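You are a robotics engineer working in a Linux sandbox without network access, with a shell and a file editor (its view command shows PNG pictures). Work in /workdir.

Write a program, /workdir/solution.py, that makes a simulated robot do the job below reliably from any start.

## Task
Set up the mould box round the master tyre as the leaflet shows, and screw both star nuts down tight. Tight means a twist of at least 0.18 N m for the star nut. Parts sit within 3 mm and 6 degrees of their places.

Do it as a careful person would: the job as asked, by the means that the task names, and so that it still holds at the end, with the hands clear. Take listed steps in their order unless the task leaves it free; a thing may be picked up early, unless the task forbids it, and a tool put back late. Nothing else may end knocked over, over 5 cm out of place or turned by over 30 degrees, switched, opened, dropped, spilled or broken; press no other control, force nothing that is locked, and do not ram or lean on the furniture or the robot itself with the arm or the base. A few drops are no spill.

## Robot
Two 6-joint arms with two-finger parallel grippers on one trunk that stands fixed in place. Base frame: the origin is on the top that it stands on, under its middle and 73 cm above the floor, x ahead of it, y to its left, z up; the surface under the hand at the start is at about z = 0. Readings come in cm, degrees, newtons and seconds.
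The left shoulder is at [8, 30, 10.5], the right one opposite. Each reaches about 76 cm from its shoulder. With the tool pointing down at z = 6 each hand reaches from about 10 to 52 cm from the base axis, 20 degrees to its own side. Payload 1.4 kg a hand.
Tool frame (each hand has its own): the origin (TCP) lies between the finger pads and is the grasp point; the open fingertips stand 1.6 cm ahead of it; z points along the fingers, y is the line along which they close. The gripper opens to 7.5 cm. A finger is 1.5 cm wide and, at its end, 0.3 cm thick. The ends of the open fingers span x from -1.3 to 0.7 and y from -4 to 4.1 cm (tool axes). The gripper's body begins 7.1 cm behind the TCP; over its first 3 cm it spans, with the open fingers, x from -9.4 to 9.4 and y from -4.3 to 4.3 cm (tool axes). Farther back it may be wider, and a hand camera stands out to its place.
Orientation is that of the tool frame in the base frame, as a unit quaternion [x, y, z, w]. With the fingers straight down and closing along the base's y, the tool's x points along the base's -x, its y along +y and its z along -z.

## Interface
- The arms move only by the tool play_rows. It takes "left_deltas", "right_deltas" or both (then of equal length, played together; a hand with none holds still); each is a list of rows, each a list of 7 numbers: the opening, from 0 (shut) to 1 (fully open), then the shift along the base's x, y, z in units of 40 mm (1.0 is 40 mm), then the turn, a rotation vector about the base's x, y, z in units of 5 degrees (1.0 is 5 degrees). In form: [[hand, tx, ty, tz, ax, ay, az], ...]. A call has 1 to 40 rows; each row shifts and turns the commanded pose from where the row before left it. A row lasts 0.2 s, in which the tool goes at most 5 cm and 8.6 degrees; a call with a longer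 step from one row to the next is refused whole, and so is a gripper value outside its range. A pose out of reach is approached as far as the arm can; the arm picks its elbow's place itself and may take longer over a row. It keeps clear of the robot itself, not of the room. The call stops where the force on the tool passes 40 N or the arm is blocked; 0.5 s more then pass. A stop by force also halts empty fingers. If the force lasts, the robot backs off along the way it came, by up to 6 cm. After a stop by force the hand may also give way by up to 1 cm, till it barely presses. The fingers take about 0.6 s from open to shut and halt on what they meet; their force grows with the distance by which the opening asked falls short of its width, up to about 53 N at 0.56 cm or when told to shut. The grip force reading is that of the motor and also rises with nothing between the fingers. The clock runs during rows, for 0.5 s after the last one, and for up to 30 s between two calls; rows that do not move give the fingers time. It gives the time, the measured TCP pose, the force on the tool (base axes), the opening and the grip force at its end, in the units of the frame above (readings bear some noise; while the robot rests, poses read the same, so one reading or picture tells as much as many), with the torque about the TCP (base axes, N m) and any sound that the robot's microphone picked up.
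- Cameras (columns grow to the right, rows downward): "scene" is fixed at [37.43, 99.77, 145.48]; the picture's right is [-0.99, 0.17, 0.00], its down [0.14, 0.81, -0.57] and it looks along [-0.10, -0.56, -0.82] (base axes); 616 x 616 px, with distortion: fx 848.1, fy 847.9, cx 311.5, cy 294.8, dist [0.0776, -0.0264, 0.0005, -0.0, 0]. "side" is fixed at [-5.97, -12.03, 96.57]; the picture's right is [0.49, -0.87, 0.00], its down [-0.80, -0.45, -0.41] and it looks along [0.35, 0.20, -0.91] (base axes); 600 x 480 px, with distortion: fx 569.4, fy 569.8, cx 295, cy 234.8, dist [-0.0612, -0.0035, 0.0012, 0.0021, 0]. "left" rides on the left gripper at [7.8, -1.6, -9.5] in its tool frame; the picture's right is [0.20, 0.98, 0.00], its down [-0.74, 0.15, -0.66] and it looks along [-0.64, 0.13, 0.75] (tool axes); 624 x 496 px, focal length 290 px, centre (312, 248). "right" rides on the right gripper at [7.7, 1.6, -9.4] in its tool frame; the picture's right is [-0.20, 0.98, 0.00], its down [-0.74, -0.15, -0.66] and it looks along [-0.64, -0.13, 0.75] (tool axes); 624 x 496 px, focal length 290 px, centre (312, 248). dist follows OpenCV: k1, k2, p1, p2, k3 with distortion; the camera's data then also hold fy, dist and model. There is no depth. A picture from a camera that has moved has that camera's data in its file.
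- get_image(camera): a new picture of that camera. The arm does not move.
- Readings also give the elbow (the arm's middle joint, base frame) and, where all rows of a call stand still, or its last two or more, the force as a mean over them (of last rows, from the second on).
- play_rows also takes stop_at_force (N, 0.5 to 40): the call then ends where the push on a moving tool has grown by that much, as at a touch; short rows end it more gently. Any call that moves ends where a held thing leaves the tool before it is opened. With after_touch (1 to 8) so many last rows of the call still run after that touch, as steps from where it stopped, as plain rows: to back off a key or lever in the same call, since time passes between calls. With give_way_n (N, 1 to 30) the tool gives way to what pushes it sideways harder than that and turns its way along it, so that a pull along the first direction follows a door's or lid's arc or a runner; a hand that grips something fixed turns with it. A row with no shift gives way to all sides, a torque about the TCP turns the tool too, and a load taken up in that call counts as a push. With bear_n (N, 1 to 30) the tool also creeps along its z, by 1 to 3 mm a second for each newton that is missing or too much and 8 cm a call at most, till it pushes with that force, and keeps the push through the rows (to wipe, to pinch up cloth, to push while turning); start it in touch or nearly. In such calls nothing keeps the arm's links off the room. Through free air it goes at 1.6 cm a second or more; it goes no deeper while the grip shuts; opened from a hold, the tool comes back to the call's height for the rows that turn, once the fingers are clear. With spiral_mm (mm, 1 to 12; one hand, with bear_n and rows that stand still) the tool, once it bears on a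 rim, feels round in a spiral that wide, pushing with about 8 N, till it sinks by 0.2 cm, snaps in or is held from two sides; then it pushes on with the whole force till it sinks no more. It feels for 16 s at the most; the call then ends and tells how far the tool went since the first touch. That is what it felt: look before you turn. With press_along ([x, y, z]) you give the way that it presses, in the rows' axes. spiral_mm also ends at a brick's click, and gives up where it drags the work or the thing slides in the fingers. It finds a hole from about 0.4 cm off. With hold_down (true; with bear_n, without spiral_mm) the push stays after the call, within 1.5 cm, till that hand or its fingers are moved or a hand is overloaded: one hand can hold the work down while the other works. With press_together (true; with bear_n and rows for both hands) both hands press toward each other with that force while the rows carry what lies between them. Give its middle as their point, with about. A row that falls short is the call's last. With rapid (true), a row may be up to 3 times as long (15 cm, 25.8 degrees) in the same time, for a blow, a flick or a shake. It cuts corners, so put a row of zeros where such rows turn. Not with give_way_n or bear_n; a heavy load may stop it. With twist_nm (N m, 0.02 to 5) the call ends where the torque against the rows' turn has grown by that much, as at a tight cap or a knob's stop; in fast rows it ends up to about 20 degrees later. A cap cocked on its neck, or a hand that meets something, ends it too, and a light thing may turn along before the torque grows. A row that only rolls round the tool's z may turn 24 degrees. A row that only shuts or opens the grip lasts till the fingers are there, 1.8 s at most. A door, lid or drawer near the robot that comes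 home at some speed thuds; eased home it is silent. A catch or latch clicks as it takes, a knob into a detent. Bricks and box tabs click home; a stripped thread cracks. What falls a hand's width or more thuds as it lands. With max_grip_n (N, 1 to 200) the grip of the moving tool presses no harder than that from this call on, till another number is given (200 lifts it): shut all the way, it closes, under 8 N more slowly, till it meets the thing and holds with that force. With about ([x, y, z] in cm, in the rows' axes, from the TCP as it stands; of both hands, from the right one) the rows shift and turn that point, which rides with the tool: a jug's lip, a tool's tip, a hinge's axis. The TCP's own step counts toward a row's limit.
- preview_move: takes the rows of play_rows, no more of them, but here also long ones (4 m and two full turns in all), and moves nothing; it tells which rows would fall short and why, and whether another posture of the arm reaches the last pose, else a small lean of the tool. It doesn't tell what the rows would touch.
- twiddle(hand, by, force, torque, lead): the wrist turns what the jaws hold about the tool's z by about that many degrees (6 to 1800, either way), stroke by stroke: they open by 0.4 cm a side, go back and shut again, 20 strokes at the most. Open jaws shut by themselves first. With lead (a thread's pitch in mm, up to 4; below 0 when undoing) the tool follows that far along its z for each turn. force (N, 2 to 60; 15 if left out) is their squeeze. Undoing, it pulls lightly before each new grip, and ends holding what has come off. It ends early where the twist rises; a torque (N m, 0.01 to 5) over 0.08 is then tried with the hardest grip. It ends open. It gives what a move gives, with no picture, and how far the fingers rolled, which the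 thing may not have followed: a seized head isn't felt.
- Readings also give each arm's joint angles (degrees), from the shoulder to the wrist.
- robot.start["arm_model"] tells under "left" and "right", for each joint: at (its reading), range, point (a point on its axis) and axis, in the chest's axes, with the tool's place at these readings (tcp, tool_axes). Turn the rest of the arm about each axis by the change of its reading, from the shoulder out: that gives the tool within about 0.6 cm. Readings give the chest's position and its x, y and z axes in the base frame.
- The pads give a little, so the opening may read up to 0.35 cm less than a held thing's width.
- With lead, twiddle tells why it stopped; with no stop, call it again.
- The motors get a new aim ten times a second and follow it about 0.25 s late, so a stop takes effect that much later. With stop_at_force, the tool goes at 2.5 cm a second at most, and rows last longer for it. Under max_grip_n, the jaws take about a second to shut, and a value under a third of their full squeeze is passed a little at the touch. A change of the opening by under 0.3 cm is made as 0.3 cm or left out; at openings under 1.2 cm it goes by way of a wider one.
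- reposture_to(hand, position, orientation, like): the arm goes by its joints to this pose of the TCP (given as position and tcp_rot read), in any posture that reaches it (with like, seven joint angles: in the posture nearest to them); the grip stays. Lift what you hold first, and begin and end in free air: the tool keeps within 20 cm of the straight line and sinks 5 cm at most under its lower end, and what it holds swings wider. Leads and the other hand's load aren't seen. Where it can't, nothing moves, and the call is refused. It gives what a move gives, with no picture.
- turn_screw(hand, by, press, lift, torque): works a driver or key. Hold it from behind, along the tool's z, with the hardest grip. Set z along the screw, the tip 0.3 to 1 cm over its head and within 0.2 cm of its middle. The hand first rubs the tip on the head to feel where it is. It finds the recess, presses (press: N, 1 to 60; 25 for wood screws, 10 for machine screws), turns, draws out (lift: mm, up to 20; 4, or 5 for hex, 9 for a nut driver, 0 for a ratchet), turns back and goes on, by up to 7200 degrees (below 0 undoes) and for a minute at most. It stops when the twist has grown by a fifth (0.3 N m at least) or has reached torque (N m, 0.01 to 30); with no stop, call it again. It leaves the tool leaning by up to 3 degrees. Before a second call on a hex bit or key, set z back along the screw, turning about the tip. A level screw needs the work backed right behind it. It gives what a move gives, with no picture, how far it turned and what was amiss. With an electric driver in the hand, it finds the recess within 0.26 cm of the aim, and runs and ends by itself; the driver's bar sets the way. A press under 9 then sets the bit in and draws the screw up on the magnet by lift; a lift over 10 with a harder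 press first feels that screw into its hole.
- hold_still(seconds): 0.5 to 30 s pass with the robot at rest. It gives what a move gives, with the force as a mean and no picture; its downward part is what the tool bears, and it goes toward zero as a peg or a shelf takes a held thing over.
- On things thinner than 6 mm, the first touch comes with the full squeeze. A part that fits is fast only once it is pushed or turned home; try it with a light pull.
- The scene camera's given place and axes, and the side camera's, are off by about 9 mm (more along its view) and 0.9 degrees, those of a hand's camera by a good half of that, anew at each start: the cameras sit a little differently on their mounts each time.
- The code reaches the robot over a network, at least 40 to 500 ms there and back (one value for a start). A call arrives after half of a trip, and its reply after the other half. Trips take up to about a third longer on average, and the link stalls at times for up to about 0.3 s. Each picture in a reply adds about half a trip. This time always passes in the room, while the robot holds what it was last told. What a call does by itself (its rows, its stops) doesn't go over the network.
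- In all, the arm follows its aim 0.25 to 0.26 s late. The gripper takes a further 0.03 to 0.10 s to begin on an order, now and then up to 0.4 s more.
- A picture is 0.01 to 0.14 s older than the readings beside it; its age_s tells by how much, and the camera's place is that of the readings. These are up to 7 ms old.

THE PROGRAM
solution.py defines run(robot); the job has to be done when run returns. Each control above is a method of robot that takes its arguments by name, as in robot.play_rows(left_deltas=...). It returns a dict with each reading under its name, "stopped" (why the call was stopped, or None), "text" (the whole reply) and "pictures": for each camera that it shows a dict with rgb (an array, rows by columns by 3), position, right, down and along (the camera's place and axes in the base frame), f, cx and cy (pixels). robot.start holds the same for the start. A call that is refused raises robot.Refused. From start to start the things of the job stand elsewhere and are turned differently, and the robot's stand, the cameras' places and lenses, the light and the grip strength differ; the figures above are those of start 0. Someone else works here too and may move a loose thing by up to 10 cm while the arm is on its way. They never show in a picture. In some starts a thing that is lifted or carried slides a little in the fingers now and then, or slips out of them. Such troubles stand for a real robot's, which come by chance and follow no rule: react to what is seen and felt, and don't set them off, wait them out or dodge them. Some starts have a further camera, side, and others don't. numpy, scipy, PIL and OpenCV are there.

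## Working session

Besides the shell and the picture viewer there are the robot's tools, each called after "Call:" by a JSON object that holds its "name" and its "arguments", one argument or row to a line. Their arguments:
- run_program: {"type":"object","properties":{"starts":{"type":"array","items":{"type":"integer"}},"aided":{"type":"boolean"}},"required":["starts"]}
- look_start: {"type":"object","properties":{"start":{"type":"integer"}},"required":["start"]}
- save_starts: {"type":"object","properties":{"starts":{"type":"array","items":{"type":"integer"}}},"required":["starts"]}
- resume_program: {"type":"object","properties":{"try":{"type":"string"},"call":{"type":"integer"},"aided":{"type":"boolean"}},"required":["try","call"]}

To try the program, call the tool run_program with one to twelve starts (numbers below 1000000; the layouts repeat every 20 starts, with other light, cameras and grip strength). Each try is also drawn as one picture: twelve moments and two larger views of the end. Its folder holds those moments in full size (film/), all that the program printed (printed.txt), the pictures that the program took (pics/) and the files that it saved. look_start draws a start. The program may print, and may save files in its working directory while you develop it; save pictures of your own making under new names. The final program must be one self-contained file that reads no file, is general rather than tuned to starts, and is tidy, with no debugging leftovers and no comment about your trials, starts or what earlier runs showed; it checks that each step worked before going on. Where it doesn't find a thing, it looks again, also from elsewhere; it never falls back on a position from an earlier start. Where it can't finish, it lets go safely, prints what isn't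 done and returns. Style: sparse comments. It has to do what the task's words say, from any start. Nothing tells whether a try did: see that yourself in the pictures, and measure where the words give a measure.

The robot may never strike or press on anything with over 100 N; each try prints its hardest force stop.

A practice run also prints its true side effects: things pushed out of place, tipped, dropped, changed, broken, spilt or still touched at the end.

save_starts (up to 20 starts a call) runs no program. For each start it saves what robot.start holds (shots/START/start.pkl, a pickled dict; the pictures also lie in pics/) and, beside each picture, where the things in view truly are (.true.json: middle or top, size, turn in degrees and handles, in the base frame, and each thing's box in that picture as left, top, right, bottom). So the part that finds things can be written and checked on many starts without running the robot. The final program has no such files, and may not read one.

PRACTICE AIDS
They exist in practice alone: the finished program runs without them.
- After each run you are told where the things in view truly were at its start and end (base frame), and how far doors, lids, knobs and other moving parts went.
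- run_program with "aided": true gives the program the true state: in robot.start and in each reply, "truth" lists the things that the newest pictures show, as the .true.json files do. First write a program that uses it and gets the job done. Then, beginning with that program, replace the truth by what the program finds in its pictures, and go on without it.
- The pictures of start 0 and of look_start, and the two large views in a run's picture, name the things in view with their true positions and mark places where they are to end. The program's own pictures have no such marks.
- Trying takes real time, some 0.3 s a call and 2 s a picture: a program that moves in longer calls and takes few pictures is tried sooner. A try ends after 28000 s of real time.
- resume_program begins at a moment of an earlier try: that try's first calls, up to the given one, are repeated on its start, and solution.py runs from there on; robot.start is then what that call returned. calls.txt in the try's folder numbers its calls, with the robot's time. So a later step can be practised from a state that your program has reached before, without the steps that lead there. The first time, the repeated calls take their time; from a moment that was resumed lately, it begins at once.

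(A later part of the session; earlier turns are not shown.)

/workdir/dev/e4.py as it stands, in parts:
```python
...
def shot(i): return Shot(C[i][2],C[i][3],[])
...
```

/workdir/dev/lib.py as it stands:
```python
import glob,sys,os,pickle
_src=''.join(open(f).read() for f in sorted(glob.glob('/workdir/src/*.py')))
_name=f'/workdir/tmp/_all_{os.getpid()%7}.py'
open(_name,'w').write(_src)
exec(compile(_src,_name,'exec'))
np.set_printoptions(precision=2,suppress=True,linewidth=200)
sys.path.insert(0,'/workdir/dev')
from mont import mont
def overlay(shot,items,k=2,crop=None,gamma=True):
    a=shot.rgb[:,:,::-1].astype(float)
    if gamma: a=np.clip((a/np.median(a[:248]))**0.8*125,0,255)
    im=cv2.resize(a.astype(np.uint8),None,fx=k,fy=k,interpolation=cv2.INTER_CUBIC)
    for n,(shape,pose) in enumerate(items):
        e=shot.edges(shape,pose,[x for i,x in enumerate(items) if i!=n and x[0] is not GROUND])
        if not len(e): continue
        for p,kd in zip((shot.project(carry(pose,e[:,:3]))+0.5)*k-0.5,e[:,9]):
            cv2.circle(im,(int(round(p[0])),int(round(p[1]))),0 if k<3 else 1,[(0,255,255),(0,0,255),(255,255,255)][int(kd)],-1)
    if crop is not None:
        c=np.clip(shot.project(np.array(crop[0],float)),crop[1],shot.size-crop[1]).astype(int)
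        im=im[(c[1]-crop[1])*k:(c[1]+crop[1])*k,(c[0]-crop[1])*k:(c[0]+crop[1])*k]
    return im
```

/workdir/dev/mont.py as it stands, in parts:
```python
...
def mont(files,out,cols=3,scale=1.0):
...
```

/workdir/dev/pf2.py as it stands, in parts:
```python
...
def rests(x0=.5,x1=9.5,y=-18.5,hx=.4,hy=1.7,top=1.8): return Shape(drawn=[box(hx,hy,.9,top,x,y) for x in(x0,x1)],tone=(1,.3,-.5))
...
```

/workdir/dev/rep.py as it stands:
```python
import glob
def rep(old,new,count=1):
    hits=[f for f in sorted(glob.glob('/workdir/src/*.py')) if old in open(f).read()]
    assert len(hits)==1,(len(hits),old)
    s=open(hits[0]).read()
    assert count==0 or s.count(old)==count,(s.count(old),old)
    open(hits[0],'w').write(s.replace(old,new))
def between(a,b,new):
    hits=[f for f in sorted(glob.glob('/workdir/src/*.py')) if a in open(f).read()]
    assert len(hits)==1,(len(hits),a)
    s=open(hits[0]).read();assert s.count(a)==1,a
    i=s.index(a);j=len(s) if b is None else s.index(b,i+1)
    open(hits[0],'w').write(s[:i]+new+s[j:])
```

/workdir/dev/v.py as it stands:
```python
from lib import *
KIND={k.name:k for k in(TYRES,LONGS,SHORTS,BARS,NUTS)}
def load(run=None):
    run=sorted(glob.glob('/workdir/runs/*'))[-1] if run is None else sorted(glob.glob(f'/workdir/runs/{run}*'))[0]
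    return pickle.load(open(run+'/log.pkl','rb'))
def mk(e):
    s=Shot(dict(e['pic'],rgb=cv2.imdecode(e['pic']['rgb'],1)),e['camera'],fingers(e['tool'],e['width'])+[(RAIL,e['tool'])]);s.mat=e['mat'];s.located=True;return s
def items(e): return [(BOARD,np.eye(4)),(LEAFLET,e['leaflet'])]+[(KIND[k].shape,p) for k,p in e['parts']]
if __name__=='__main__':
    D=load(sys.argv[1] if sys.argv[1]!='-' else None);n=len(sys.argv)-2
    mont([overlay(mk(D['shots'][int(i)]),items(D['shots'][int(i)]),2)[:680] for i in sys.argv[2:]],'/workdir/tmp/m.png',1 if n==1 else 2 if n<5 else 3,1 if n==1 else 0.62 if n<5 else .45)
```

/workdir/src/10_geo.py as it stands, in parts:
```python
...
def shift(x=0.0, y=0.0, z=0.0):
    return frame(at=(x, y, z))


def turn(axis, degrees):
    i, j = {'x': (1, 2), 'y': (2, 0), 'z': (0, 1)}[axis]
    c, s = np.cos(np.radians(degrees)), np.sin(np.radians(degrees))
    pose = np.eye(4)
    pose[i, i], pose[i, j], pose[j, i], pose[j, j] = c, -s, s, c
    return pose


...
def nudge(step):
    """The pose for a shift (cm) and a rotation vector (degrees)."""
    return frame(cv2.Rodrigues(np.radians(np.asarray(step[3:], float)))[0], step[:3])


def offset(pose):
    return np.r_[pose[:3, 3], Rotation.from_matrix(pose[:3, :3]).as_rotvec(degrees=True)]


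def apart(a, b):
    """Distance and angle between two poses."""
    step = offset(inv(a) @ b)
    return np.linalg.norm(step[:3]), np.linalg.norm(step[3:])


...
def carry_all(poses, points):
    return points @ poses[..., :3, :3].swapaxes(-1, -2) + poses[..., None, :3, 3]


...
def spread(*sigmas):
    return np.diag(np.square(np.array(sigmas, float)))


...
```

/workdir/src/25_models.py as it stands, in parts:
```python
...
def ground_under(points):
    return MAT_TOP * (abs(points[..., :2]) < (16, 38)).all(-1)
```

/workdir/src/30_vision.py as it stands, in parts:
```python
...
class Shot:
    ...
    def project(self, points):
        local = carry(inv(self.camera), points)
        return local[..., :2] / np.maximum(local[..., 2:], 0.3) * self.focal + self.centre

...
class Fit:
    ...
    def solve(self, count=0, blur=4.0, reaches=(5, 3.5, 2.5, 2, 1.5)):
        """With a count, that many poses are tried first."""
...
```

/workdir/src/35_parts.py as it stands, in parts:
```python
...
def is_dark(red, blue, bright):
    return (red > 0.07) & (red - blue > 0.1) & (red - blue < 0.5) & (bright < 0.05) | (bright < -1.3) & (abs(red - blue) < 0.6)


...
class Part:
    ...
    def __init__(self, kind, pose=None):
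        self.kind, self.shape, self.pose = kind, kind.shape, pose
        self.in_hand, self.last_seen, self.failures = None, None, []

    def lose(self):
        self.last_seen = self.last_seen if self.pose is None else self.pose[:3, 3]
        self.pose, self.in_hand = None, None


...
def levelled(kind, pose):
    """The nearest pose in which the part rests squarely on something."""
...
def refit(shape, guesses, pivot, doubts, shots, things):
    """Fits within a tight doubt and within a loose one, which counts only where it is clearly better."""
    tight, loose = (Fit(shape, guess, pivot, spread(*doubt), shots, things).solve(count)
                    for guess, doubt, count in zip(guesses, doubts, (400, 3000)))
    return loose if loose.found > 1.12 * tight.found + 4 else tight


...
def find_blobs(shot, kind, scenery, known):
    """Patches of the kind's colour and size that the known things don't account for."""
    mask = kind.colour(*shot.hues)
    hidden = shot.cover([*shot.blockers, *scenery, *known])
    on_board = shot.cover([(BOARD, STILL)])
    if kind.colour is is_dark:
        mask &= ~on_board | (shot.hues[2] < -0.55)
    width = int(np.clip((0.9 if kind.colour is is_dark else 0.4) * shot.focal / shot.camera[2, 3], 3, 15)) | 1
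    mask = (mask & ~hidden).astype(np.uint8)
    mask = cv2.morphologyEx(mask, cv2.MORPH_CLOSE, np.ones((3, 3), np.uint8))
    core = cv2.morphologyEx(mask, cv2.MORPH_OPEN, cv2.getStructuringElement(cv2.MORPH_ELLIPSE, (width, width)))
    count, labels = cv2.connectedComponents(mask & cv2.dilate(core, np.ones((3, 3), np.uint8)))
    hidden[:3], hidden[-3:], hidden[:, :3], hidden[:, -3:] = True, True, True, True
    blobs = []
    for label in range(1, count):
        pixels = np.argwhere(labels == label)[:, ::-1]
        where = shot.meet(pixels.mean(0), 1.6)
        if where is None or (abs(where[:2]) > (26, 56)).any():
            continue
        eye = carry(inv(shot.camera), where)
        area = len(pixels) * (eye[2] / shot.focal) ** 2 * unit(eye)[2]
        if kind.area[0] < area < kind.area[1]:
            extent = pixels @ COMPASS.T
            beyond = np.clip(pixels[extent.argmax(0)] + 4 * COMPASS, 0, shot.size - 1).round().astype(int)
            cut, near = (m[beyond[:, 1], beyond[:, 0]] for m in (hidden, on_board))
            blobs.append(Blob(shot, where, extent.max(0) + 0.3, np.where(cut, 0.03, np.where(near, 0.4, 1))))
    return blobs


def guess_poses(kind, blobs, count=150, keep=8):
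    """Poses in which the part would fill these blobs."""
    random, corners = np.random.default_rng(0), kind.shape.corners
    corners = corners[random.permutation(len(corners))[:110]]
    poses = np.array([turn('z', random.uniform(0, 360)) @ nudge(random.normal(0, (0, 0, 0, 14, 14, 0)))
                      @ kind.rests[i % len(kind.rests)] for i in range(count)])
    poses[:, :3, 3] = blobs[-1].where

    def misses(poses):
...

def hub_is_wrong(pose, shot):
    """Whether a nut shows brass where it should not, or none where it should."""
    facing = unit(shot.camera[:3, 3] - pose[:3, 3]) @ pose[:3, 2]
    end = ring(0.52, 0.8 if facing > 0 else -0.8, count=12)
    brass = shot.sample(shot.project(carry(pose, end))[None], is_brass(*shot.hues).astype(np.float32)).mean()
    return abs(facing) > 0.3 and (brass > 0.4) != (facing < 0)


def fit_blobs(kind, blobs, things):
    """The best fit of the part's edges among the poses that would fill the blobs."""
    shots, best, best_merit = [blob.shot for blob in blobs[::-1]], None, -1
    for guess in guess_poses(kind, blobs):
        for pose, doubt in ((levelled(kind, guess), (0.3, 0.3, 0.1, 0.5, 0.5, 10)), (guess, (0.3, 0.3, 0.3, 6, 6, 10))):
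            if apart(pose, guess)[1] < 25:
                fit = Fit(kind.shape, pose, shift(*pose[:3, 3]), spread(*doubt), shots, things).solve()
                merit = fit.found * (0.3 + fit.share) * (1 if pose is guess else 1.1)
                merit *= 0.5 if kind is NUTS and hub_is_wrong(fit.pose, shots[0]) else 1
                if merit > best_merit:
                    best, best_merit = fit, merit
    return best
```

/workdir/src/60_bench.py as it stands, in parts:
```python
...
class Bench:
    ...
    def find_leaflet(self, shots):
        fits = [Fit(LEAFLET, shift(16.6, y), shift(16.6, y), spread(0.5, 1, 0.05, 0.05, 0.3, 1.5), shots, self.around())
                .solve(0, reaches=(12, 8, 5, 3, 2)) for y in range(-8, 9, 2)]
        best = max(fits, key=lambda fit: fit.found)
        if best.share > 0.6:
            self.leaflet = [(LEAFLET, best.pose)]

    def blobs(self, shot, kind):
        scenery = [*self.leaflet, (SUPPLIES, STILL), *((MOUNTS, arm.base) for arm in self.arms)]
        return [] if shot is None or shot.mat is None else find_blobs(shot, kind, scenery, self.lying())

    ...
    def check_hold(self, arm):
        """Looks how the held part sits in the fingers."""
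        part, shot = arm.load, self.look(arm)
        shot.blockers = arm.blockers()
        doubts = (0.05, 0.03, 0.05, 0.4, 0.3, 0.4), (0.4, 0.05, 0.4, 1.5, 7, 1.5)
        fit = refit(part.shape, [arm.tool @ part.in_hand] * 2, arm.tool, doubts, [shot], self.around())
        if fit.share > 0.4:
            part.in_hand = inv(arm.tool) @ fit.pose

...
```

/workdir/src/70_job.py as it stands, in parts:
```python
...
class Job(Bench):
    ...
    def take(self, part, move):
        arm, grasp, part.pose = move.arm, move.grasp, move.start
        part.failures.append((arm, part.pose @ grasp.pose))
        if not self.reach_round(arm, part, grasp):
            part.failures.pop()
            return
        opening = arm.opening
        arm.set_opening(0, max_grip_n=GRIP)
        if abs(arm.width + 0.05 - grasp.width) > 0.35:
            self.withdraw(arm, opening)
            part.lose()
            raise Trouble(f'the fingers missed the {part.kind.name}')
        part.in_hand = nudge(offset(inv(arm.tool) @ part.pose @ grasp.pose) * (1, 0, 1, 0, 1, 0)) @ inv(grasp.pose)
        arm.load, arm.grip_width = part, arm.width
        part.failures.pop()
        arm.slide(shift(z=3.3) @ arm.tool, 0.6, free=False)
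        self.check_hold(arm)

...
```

View /workdir/tmp/m.png

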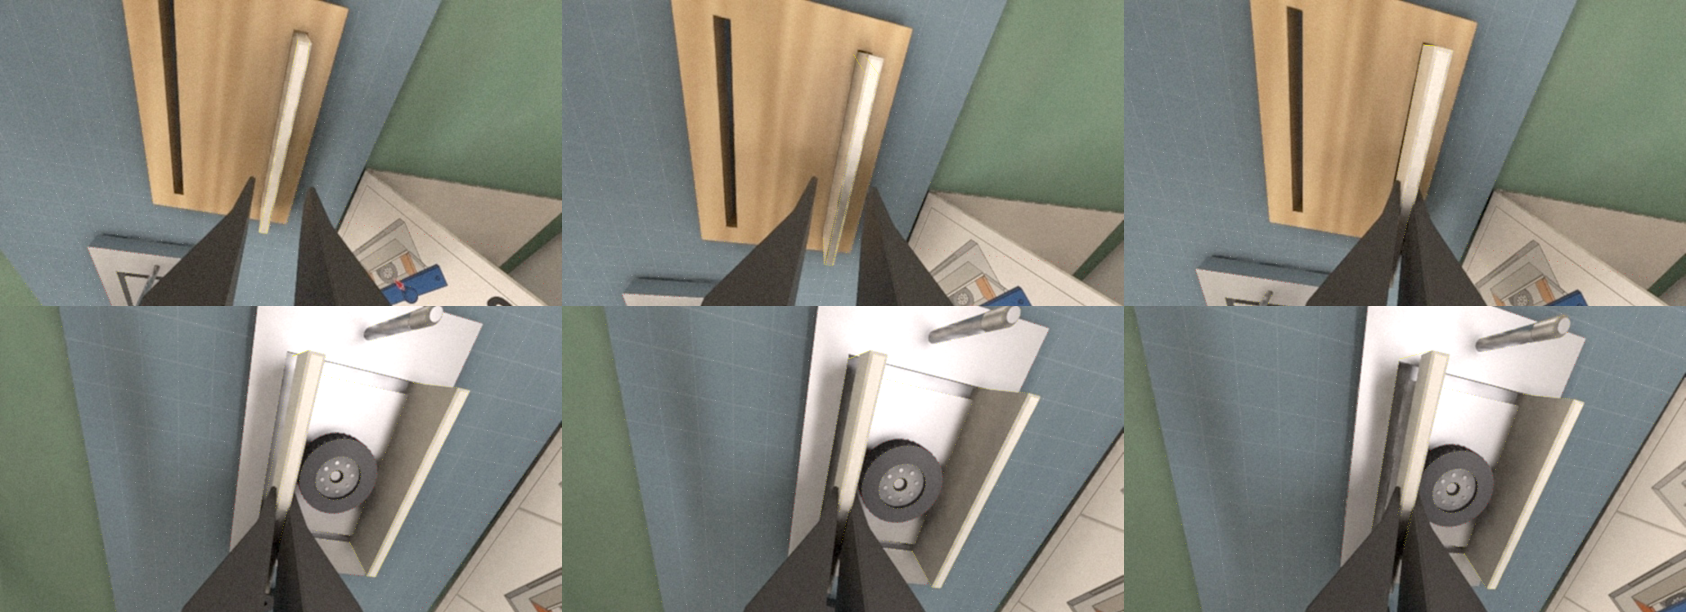

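```bash
cd /workdir/dev; cat > t1.py <<'E'
from v import *
D=load('021')
out=[]
for i,w in ((7,(-9.3,-30.2,1.7)),(9,(-9.3,-30.2,1.7)),(7,(-2.2,-13.5,1.7)),(10,(-2.2,-13.5,1.7))):
    e=D['shots'][i];s=mk(e)
    im=overlay(s,[(NUT,shift(*w)@turn('z',-81 if w[0]<-5 else -19))],4,(w,45));out.append(im)
    m=is_dark(*s.hues)
    c=np.clip(s.project(np.array(w)),45,s.size-45).astype(int)
    out.append(cv2.resize((np.dstack([m]*3)*255).astype(np.uint8)[c[1]-45:c[1]+45,c[0]-45:c[0]+45],None,fx=4,fy=4))
mont(out,'/workdir/tmp/m.png',4,1)
E
python t1.py
```

```text
(no output)
```

View /workdir/tmp/m.png

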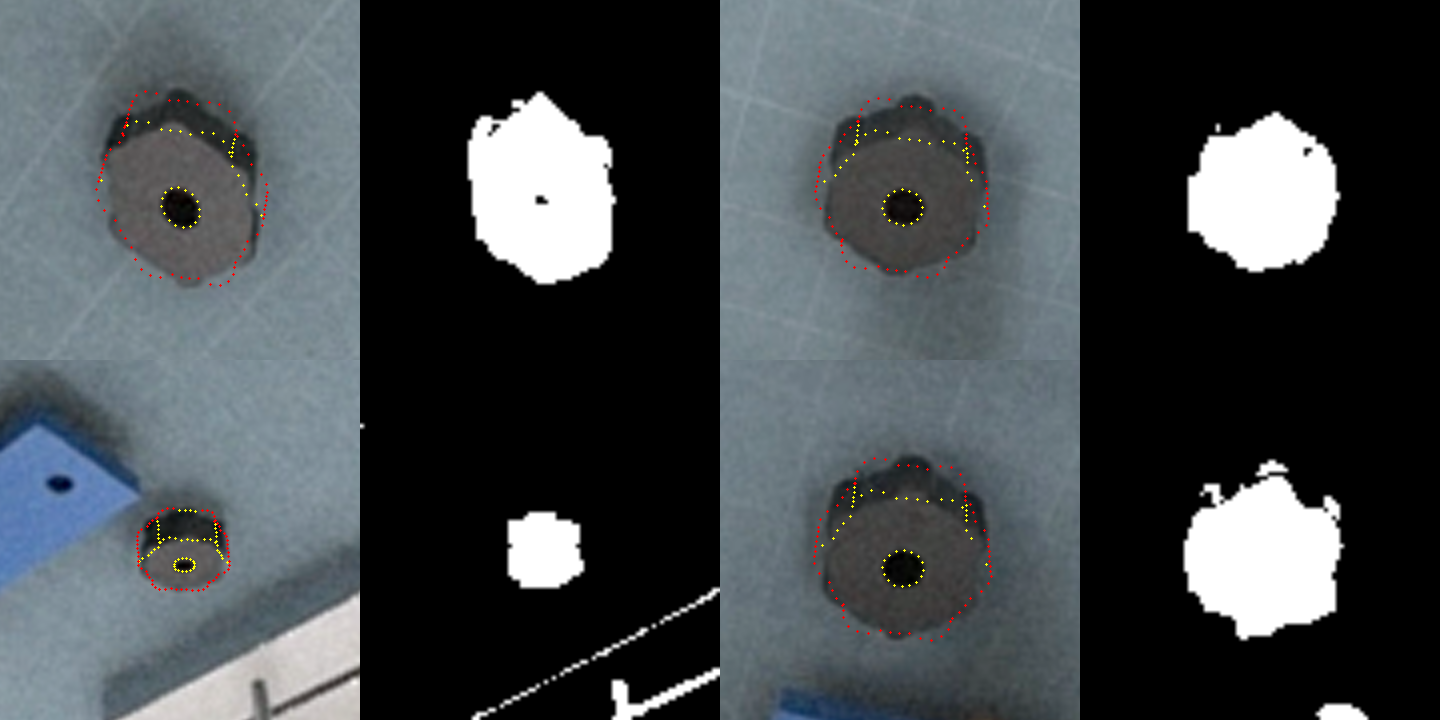

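```bash
cd /workdir/dev; python - <<'E'
from rep import *
between("def guess_poses","def hub_is_wrong",'''def guess_poses(kind, blobs, level, count=120, keep=5):
    """Poses, level or tilted, in which the part would fill these blobs."""
    random, corners = np.random.default_rng(0), kind.shape.corners
    corners, tilt = corners[random.permutation(len(corners))[:110]], 0 if level else 1
    poses = np.array([turn('z', random.uniform(0, 360)) @ nudge(random.normal(0, (0, 0, 0, 14, 14, 0)) * tilt)
                      @ kind.rests[i % len(kind.rests)] for i in range(count)])
    poses[:, :3, 3] = blobs[-1].where

    def misses(poses):
        points = carry_all(poses, corners)
        air = (points[..., 2] - ground_under(points)).min(1, keepdims=True)
        rows = [air * np.where(air > 0, 1.0, 6.0)]
        for blob in blobs:
            over = (blob.shot.project(points) @ COMPASS.T).max(1) - blob.reach
            rows.append(over * np.where(over > 0, blob.weight, 1) / np.sqrt(1 + abs(over) / 2))
        return np.hstack(rows)

    def jogged(poses, steps):
        poses = poses.copy()
        spins = Rotation.from_rotvec(steps[:, 3:] * (tilt, tilt, 1) / kind.shape.radius)
        poses[:, :3, :3] = spins.as_matrix() @ poses[:, :3, :3]
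        poses[:, :3, 3] += steps[:, :3]
        return poses

    for damping in np.geomspace(20, 2, 14):
        miss = misses(poses)
        slope = np.stack([misses(jogged(poses, np.tile(0.03 * e, (count, 1)))) - miss for e in np.eye(6)], 1) / 0.03
        steps = np.linalg.solve(slope @ slope.swapaxes(1, 2) + damping * np.eye(6), -slope @ miss[..., None])
        poses = jogged(poses, np.clip(steps[..., 0], -1.5, 1.5))
    chosen, apart_by = [], 50 if level else 18
    for pose in poses[np.argsort(np.square(misses(poses)).sum(1))]:
        if len(chosen) < keep and all(apart(pose, other @ twin)[1] > apart_by for other in chosen for twin in kind.twins):
            chosen.append(pose)
    return chosen


''')
between("def fit_blobs",None,'''def fit_blobs(kind, blobs, things):
    """The best fit of the part's edges among the poses that would fill the blobs."""
    shots, best, best_merit = [blob.shot for blob in blobs[::-1]], None, -1
    spin = 20 / kind.shape.radius
    for level, doubt in ((True, (0.25, 0.25, 0.1, 0.5, 0.5, spin)), (False, (0.3, 0.3, 0.3, 7, 7, spin))):
        for pose in guess_poses(kind, blobs, level):
            pose = levelled(kind, pose) if level else pose
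            fit = Fit(kind.shape, pose, shift(*pose[:3, 3]), spread(*doubt), shots, things).solve(300)
            merit = fit.found * (0.3 + fit.share) * (1.1 if level else 1)
            merit *= 0.5 if kind is NUTS and hub_is_wrong(fit.pose, shots[0]) else 1
            if merit > best_merit:
                best, best_merit = fit, merit
    return best


''')
rep("return loose if loose.found > 1.12 * tight.found + 4 else tight","return loose if loose.found > tight.found and loose.share > tight.share + 0.12 else tight")
E
cat > t1.py <<'E'
from v import *
import time
D=load('021')
S=[mk(e) for e in D['shots'][:22]]
for a,b,w,k in((7,9,(-9.3,-30.2),NUTS),(7,10,(-2.2,-13.5),NUTS),(12,13,(-8.7,14.1),TYRES),(7,8,(5,-18.5),BARS)):
    bl=[min(find_blobs(S[i],k,[],[]),key=lambda b:np.linalg.norm(b.where[:2]-w)) for i in(a,b)]
    t=time.time();f=fit_blobs(k,bl,[(BOARD,STILL)]);print(f.share,f.found,offset(f.pose),time.time()-t)
shots=S[1:8]+[S[11],S[12]]
for y in range(-8,9,2):
    f=Fit(LEAFLET, shift(16.6, y), shift(16.6, y), spread(0.5, 1, 0.05, 0.05, 0.3, 1.5), shots, [(BOARD,STILL)]).solve(0, reaches=(12, 8, 5, 3, 2));print(y,f.share,f.found,offset(f.pose))
mont([overlay(s,[(LEAFLET,shift(16.95,-.8)@turn('z',2))],2) for s in shots],'/workdir/tmp/m.png',3,0.45)
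E
python t1.py
```

```text
0.958904109589041 211 [ -9.28 -30.19   1.69   0.12  -0.13 129.34] 0.8314952850341797
0.5526315789473685 115 [ -2.17 -13.72   2.01 -58.54  90.32 101.63] 0.8289213180541992
0.7723577235772358 222 [ -8.69  14.1    1.75  -0.03  -0.05 -13.32] 0.8691658973693848
0.8629629629629629 482 [  5.03 -18.48   1.86  -0.04  -0.09  -0.01] 1.2083313465118408
-8 0.43485915492957744 247 [17.57 -8.54  0.17  0.01 -0.38  1.84]
-6 0.41983471074380163 254 [17.52 -6.27  0.16  0.   -0.36  1.85]
-4 0.4288 277 [17.44 -3.87  0.16 -0.   -0.4   1.79]
-2 0.5441860465116279 356 [17.35 -1.15  0.17 -0.01 -0.36  1.66]
0 0.4953560371517028 328 [17.32 -0.57  0.18  0.   -0.35  1.79]
2 0.42301943198804187 287 [17.36  1.3   0.13 -0.01 -0.39  1.52]
4 0.3640416047548291 247 [17.32  3.43  0.12 -0.02 -0.37  1.39]
6 0.365625 241 [17.26  5.72  0.12 -0.01 -0.3   1.37]
8 0.36363636363636365 239 [17.15  7.83  0.12 -0.01 -0.23  1.51]
```

View /workdir/tmp/m.png

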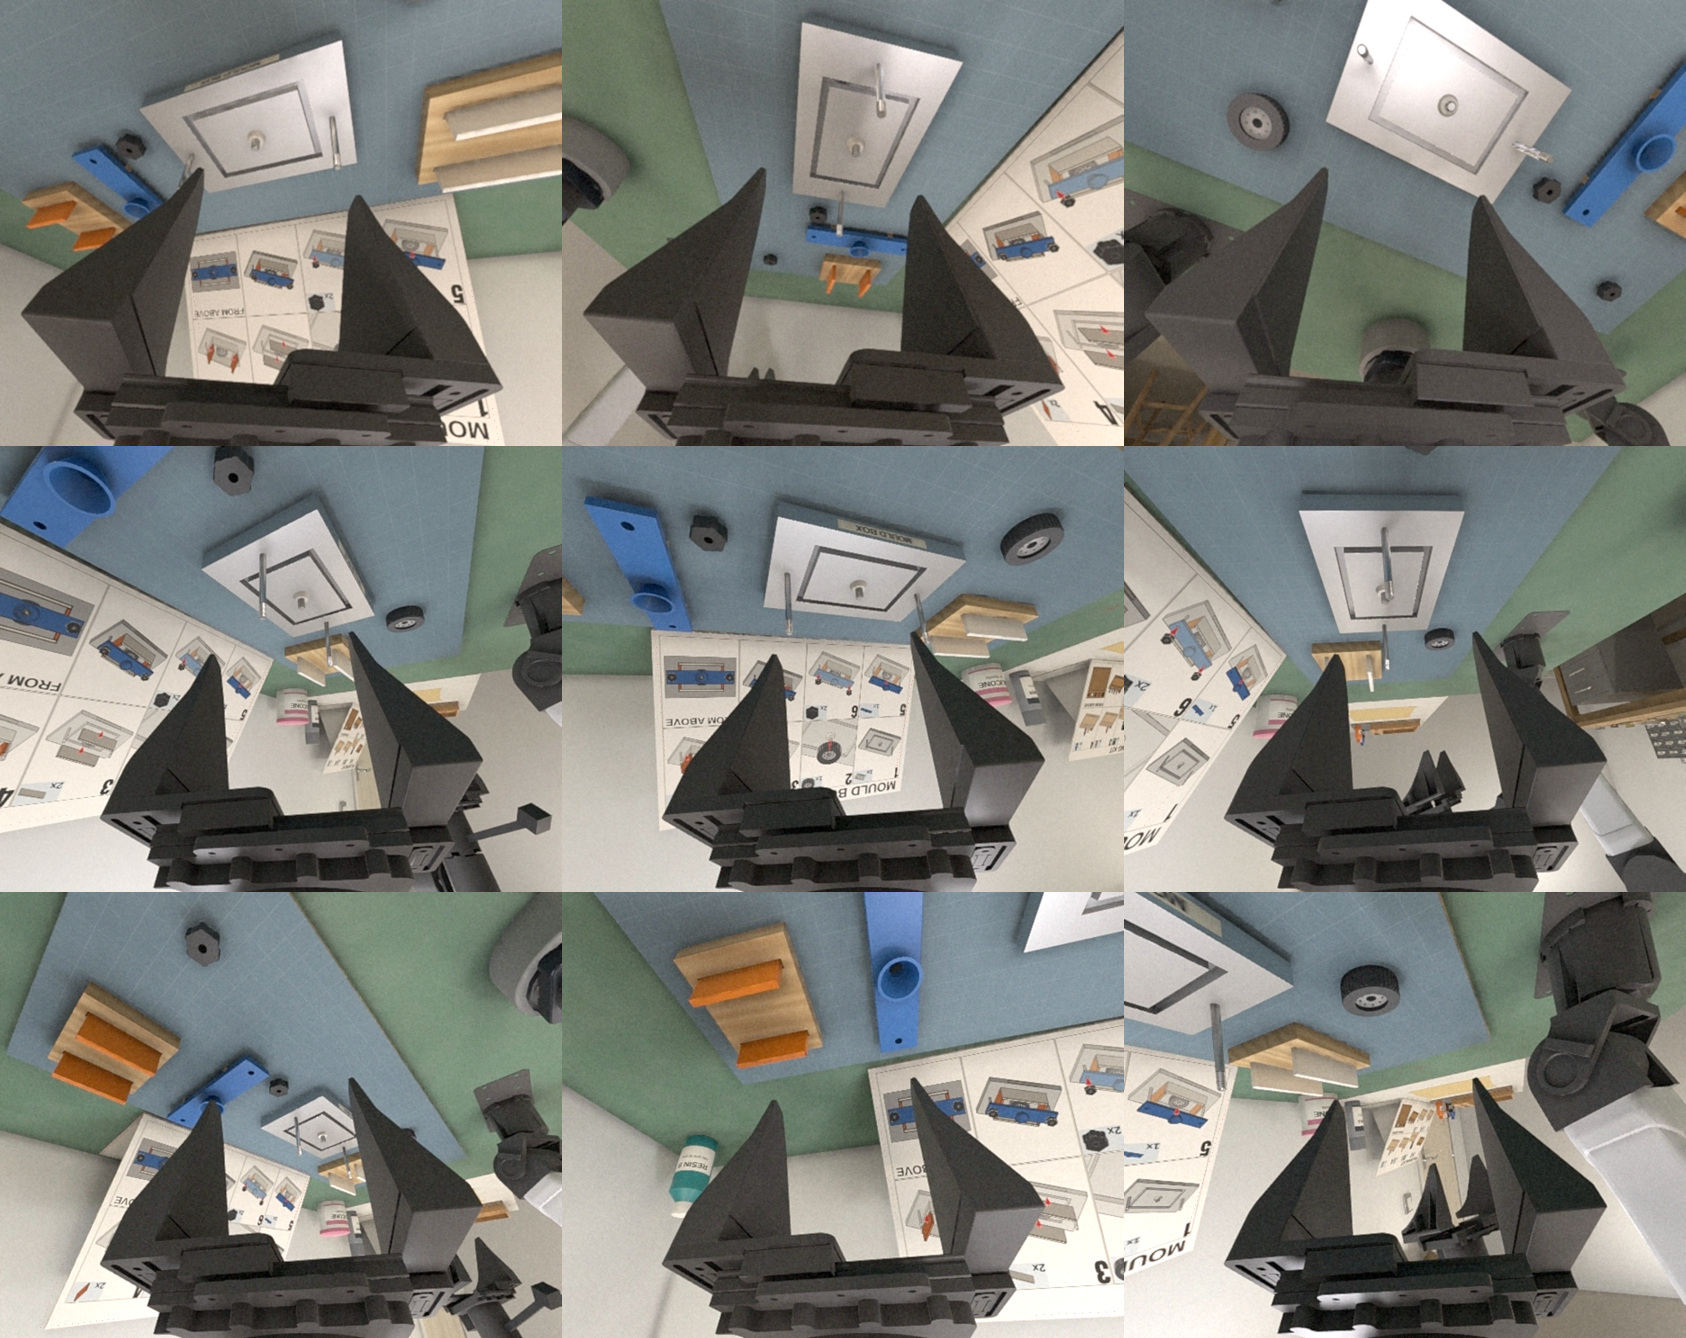

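```bash
cd /workdir/dev; cat > t1.py <<'E'
from v import *
import time
D=load('021')
S=[mk(e) for e in D['shots'][:22]]
w=(-2.2,-13.5);k=NUTS
bl=[min(find_blobs(S[i],k,[],[]),key=lambda b:np.linalg.norm(b.where[:2]-w)) for i in(7,10)]
for level,doubt in ((True, (0.25, 0.25, 0.1, 0.5, 0.5, 12)), (False, (0.3, 0.3, 0.3, 7, 7, 12))):
  for p in guess_poses(k,bl,level):
    q=levelled(k,p) if level else p
    f=Fit(NUT,q,shift(*q[:3,3]),spread(*doubt),[S[10],S[7]],[(BOARD,STILL)]).solve(300)
    print(level,p[:3,3],p[:3,2],q[:3,3],'->',f.pose[:3,3],f.pose[:3,2],round(f.share,2),f.found,hub_is_wrong(f.pose,S[10]))
E
python t1.py
```

```text
True [ -2.21 -13.38   1.98] [ 0.34 -0.94  0.  ] [ -2.21 -13.38   2.12] -> [ -2.4  -13.16   2.1 ] [ 0.42 -0.91 -0.  ] 0.41 82 True
True [ -2.09 -13.75   1.99] [-0.25  0.97  0.  ] [ -2.09 -13.75   2.12] -> [ -2.28 -13.56   2.07] [-0.38  0.93  0.  ] 0.46 86 False
True [ -2.38 -13.52   2.06] [ 0.98 -0.18  0.  ] [ -2.38 -13.52   2.12] -> [ -2.56 -13.35   2.11] [ 0.96 -0.29 -0.  ] 0.48 89 False
True [ -2.26 -13.69   1.99] [0.69 0.72 0.  ] [ -2.26 -13.69   2.12] -> [ -2.37 -13.74   2.02] [ 0.67  0.74 -0.  ] 0.54 101 False
True [ -2.03 -13.59   2.02] [-0.98  0.18  0.  ] [ -2.03 -13.59   2.12] -> [ -2.04 -13.5    2.09] [-0.98  0.18  0.  ] 0.43 77 False
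False [ -2.26 -13.39   2.02] [ 0.56 -0.82  0.13] [ -2.26 -13.39   2.02] -> [ -2.28 -13.17   2.08] [ 0.23 -0.97  0.08] 0.46 104 True
False [ -2.22 -13.36   2.02] [ 0.24 -0.97  0.08] [ -2.22 -13.36   2.02] -> [ -2.28 -13.35   2.11] [ 0.15 -0.99  0.06] 0.49 106 True
False [ -2.1  -13.72   2.04] [-0.32  0.94 -0.13] [ -2.1  -13.72   2.04] -> [ -2.19 -13.63   1.96] [-0.22  0.98 -0.03] 0.6 100 False
False [ -2.1  -13.69   2.18] [-0.22  0.6  -0.77] [ -2.1  -13.69   2.18] -> [ -2.18 -13.6    2.21] [-0.09  0.49 -0.87] 0.65 126 True
False [ -2.2  -13.49   2.15] [ 0.06 -0.45 -0.89] [ -2.2  -13.49   2.15] -> [ -2.24 -13.49   2.13] [ 0.01 -0.31 -0.95] 0.56 119 True
```

```bash
cd /workdir/dev; python - <<'E'
from rep import *
rep("def guess_poses(kind, blobs, level, count=120, keep=5):","def guess_poses(kind, blobs, rest, level, count=48, keep=3):")
rep('''    """Poses, level or tilted, in which the part would fill these blobs."""''','''    """Poses near a way of resting, level or tilted, in which the part would fill these blobs."""''')
rep('''nudge(random.normal(0, (0, 0, 0, 14, 14, 0)) * tilt)
                      @ kind.rests[i % len(kind.rests)] for i in range(count)])''','''nudge(random.normal(0, (0, 0, 0, 14, 14, 0)) * tilt) @ rest
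                      for _ in range(count)])''')
rep("        for pose in guess_poses(kind, blobs, level):\n","        for pose in (pose for rest in kind.rests for pose in guess_poses(kind, blobs, rest, level)):\n")
rep("if best.share > 0.6:","if best.share > 0.3:")
# anchored in-hand pose
rep("self.in_hand, self.last_seen, self.failures = None, None, []","self.in_hand, self.grasp, self.last_seen, self.failures = None, None, None, []")
rep('''    def lose(self):''','''    def clamped(self, in_hand):
        """The nearest pose in the tool that the finger pads allow."""
        return nudge(offset(in_hand @ self.grasp.pose) * (1, 0, 1, 0, 1, 0)) @ inv(self.grasp.pose)

    def lose(self):''')
rep("        part.in_hand = nudge(offset(inv(arm.tool) @ part.pose @ grasp.pose) * (1, 0, 1, 0, 1, 0)) @ inv(grasp.pose)\n",
"        part.grasp = grasp\n        part.in_hand = part.clamped(inv(arm.tool) @ part.pose)\n")
rep("doubts = (0.05, 0.03, 0.05, 0.4, 0.3, 0.4), (0.4, 0.05, 0.4, 1.5, 7, 1.5)","doubts = (0.05, 0.03, 0.04, 0.25, 0.25, 0.4), (0.4, 0.03, 0.4, 0.25, 7, 0.4)")
rep("refit(part.shape, [arm.tool @ part.in_hand] * 2,","refit(part.shape, [arm.tool @ part.clamped(part.in_hand)] * 2,")
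rep("(abs(where[:2]) > (26, 56)).any()","(abs(where[:2] - (3, 0)) > (23, 56)).any()")
E
cat > t1.py <<'E'
from v import *
import time
D=load('021')
S=[mk(e) for e in D['shots'][:22]]
for a,b,w,k in((7,9,(-9.3,-30.2),NUTS),(7,10,(-2.2,-13.5),NUTS),(12,13,(-8.7,14.1),TYRES),(7,8,(5,-18.5),BARS)):
    bl=[min(find_blobs(S[i],k,[],[]),key=lambda b:np.linalg.norm(b.where[:2]-w)) for i in(a,b)]
    t=time.time();f=fit_blobs(k,bl,[(BOARD,STILL)]);print(f.share,f.found,offset(f.pose),time.time()-t)
E
python t1.py
```

```text
0.958904109589041 211 [ -9.28 -30.19   1.69   0.14  -0.05  69.32] 1.4268243312835693
0.8913043478260869 191 [  -2.2   -13.5     1.71   -0.06   -0.01 -108.99] 1.3009085655212402
0.7723577235772358 222 [ -8.69  14.1    1.75  -0.03  -0.05 -13.32] 0.8753104209899902
0.8629629629629629 482 [  5.03 -18.48   1.86  -0.05  -0.08  -0.01] 2.0319621562957764
```

Call:
{"name": "run_program", "arguments": {
  "starts": [0],
  "aided": true
}}

```text
start 0: the program ran to its end; ended at 2302 s after 1500 calls; force stops 0; side effects: none; picture: runs/022_start0/film.png
truly, at the start (base frame, cm): master tyre middle [22.5, 24.4, 1.8], turned 23.0 degrees; long mould wall middle [33.7, 32.3, 3.3], turned -90.0 degrees; short mould wall middle [33.7, -20.2, 3.3], turned -90.0 degrees; long mould wall middle [40.2, 32.3, 3.3], turned -90.0 degrees; short mould wall middle [40.2, -20.2, 3.3], turned -90.0 degrees; pouring bar middle [36.2, -8.2, 3.1], turned 0.0 degrees; star nut middle [29.0, -3.2, 1.7], turned -19.0 degrees; star nut middle [21.9, -19.9, 1.7], turned -81.0 degrees; mould base plate middle [31.2, 10.3, 4.9], turned -90.0 degrees; mould project board middle [31.2, 10.3, 1.4], turned -90.0 degrees; yellow resin bottle middle [62.7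, -32.7, 6.3], turned -98.0 degrees; teal resin bottle middle [59.7, -42.2, 6.3], turned -118.0 degrees; mould leaflet middle [57.8, 9.5, 13.3], turned -88.0 degrees; silicone tub middle [59.7, 59.3, 5.0], turned -76.0 degrees
truly, at the end (base frame, cm): master tyre middle [30.9, 10.2, 4.1], turned -97.0 degrees; long mould wall middle [34.7, 10.0, 4.3], turned 86.0 degrees; short mould wall middle [31.4, 15.5, 4.3], turned -3.0 degrees; long mould wall middle [27.3, 10.4, 4.3], turned -94.0 degrees; short mould wall middle [30.6, 4.9, 4.3], turned 176.0 degrees; pouring bar middle [31.0, 10.1, 8.0], turned 86.0 degrees; star nut middle [31.4, 17.4, 8.3], turned 48.0 degrees; star nut middle [30.5, 3.0, 8.3], turned -27.0 degrees; mould base plate middle [31.0, 10.2, 4.9], turned -94.0 degrees; mould project board middle [31.2, 10.3, 1.4], turned -90.0 degrees; teal resin bottle middle [59.7, -42.2, 6.3], turned -118.0 degrees; yellow resin bottle middle [62.7, -32.7, 6.3], turned -98.0 degrees; silicone tub middle [59.7, 59.3, 5.0], turned -76.0 degrees
```

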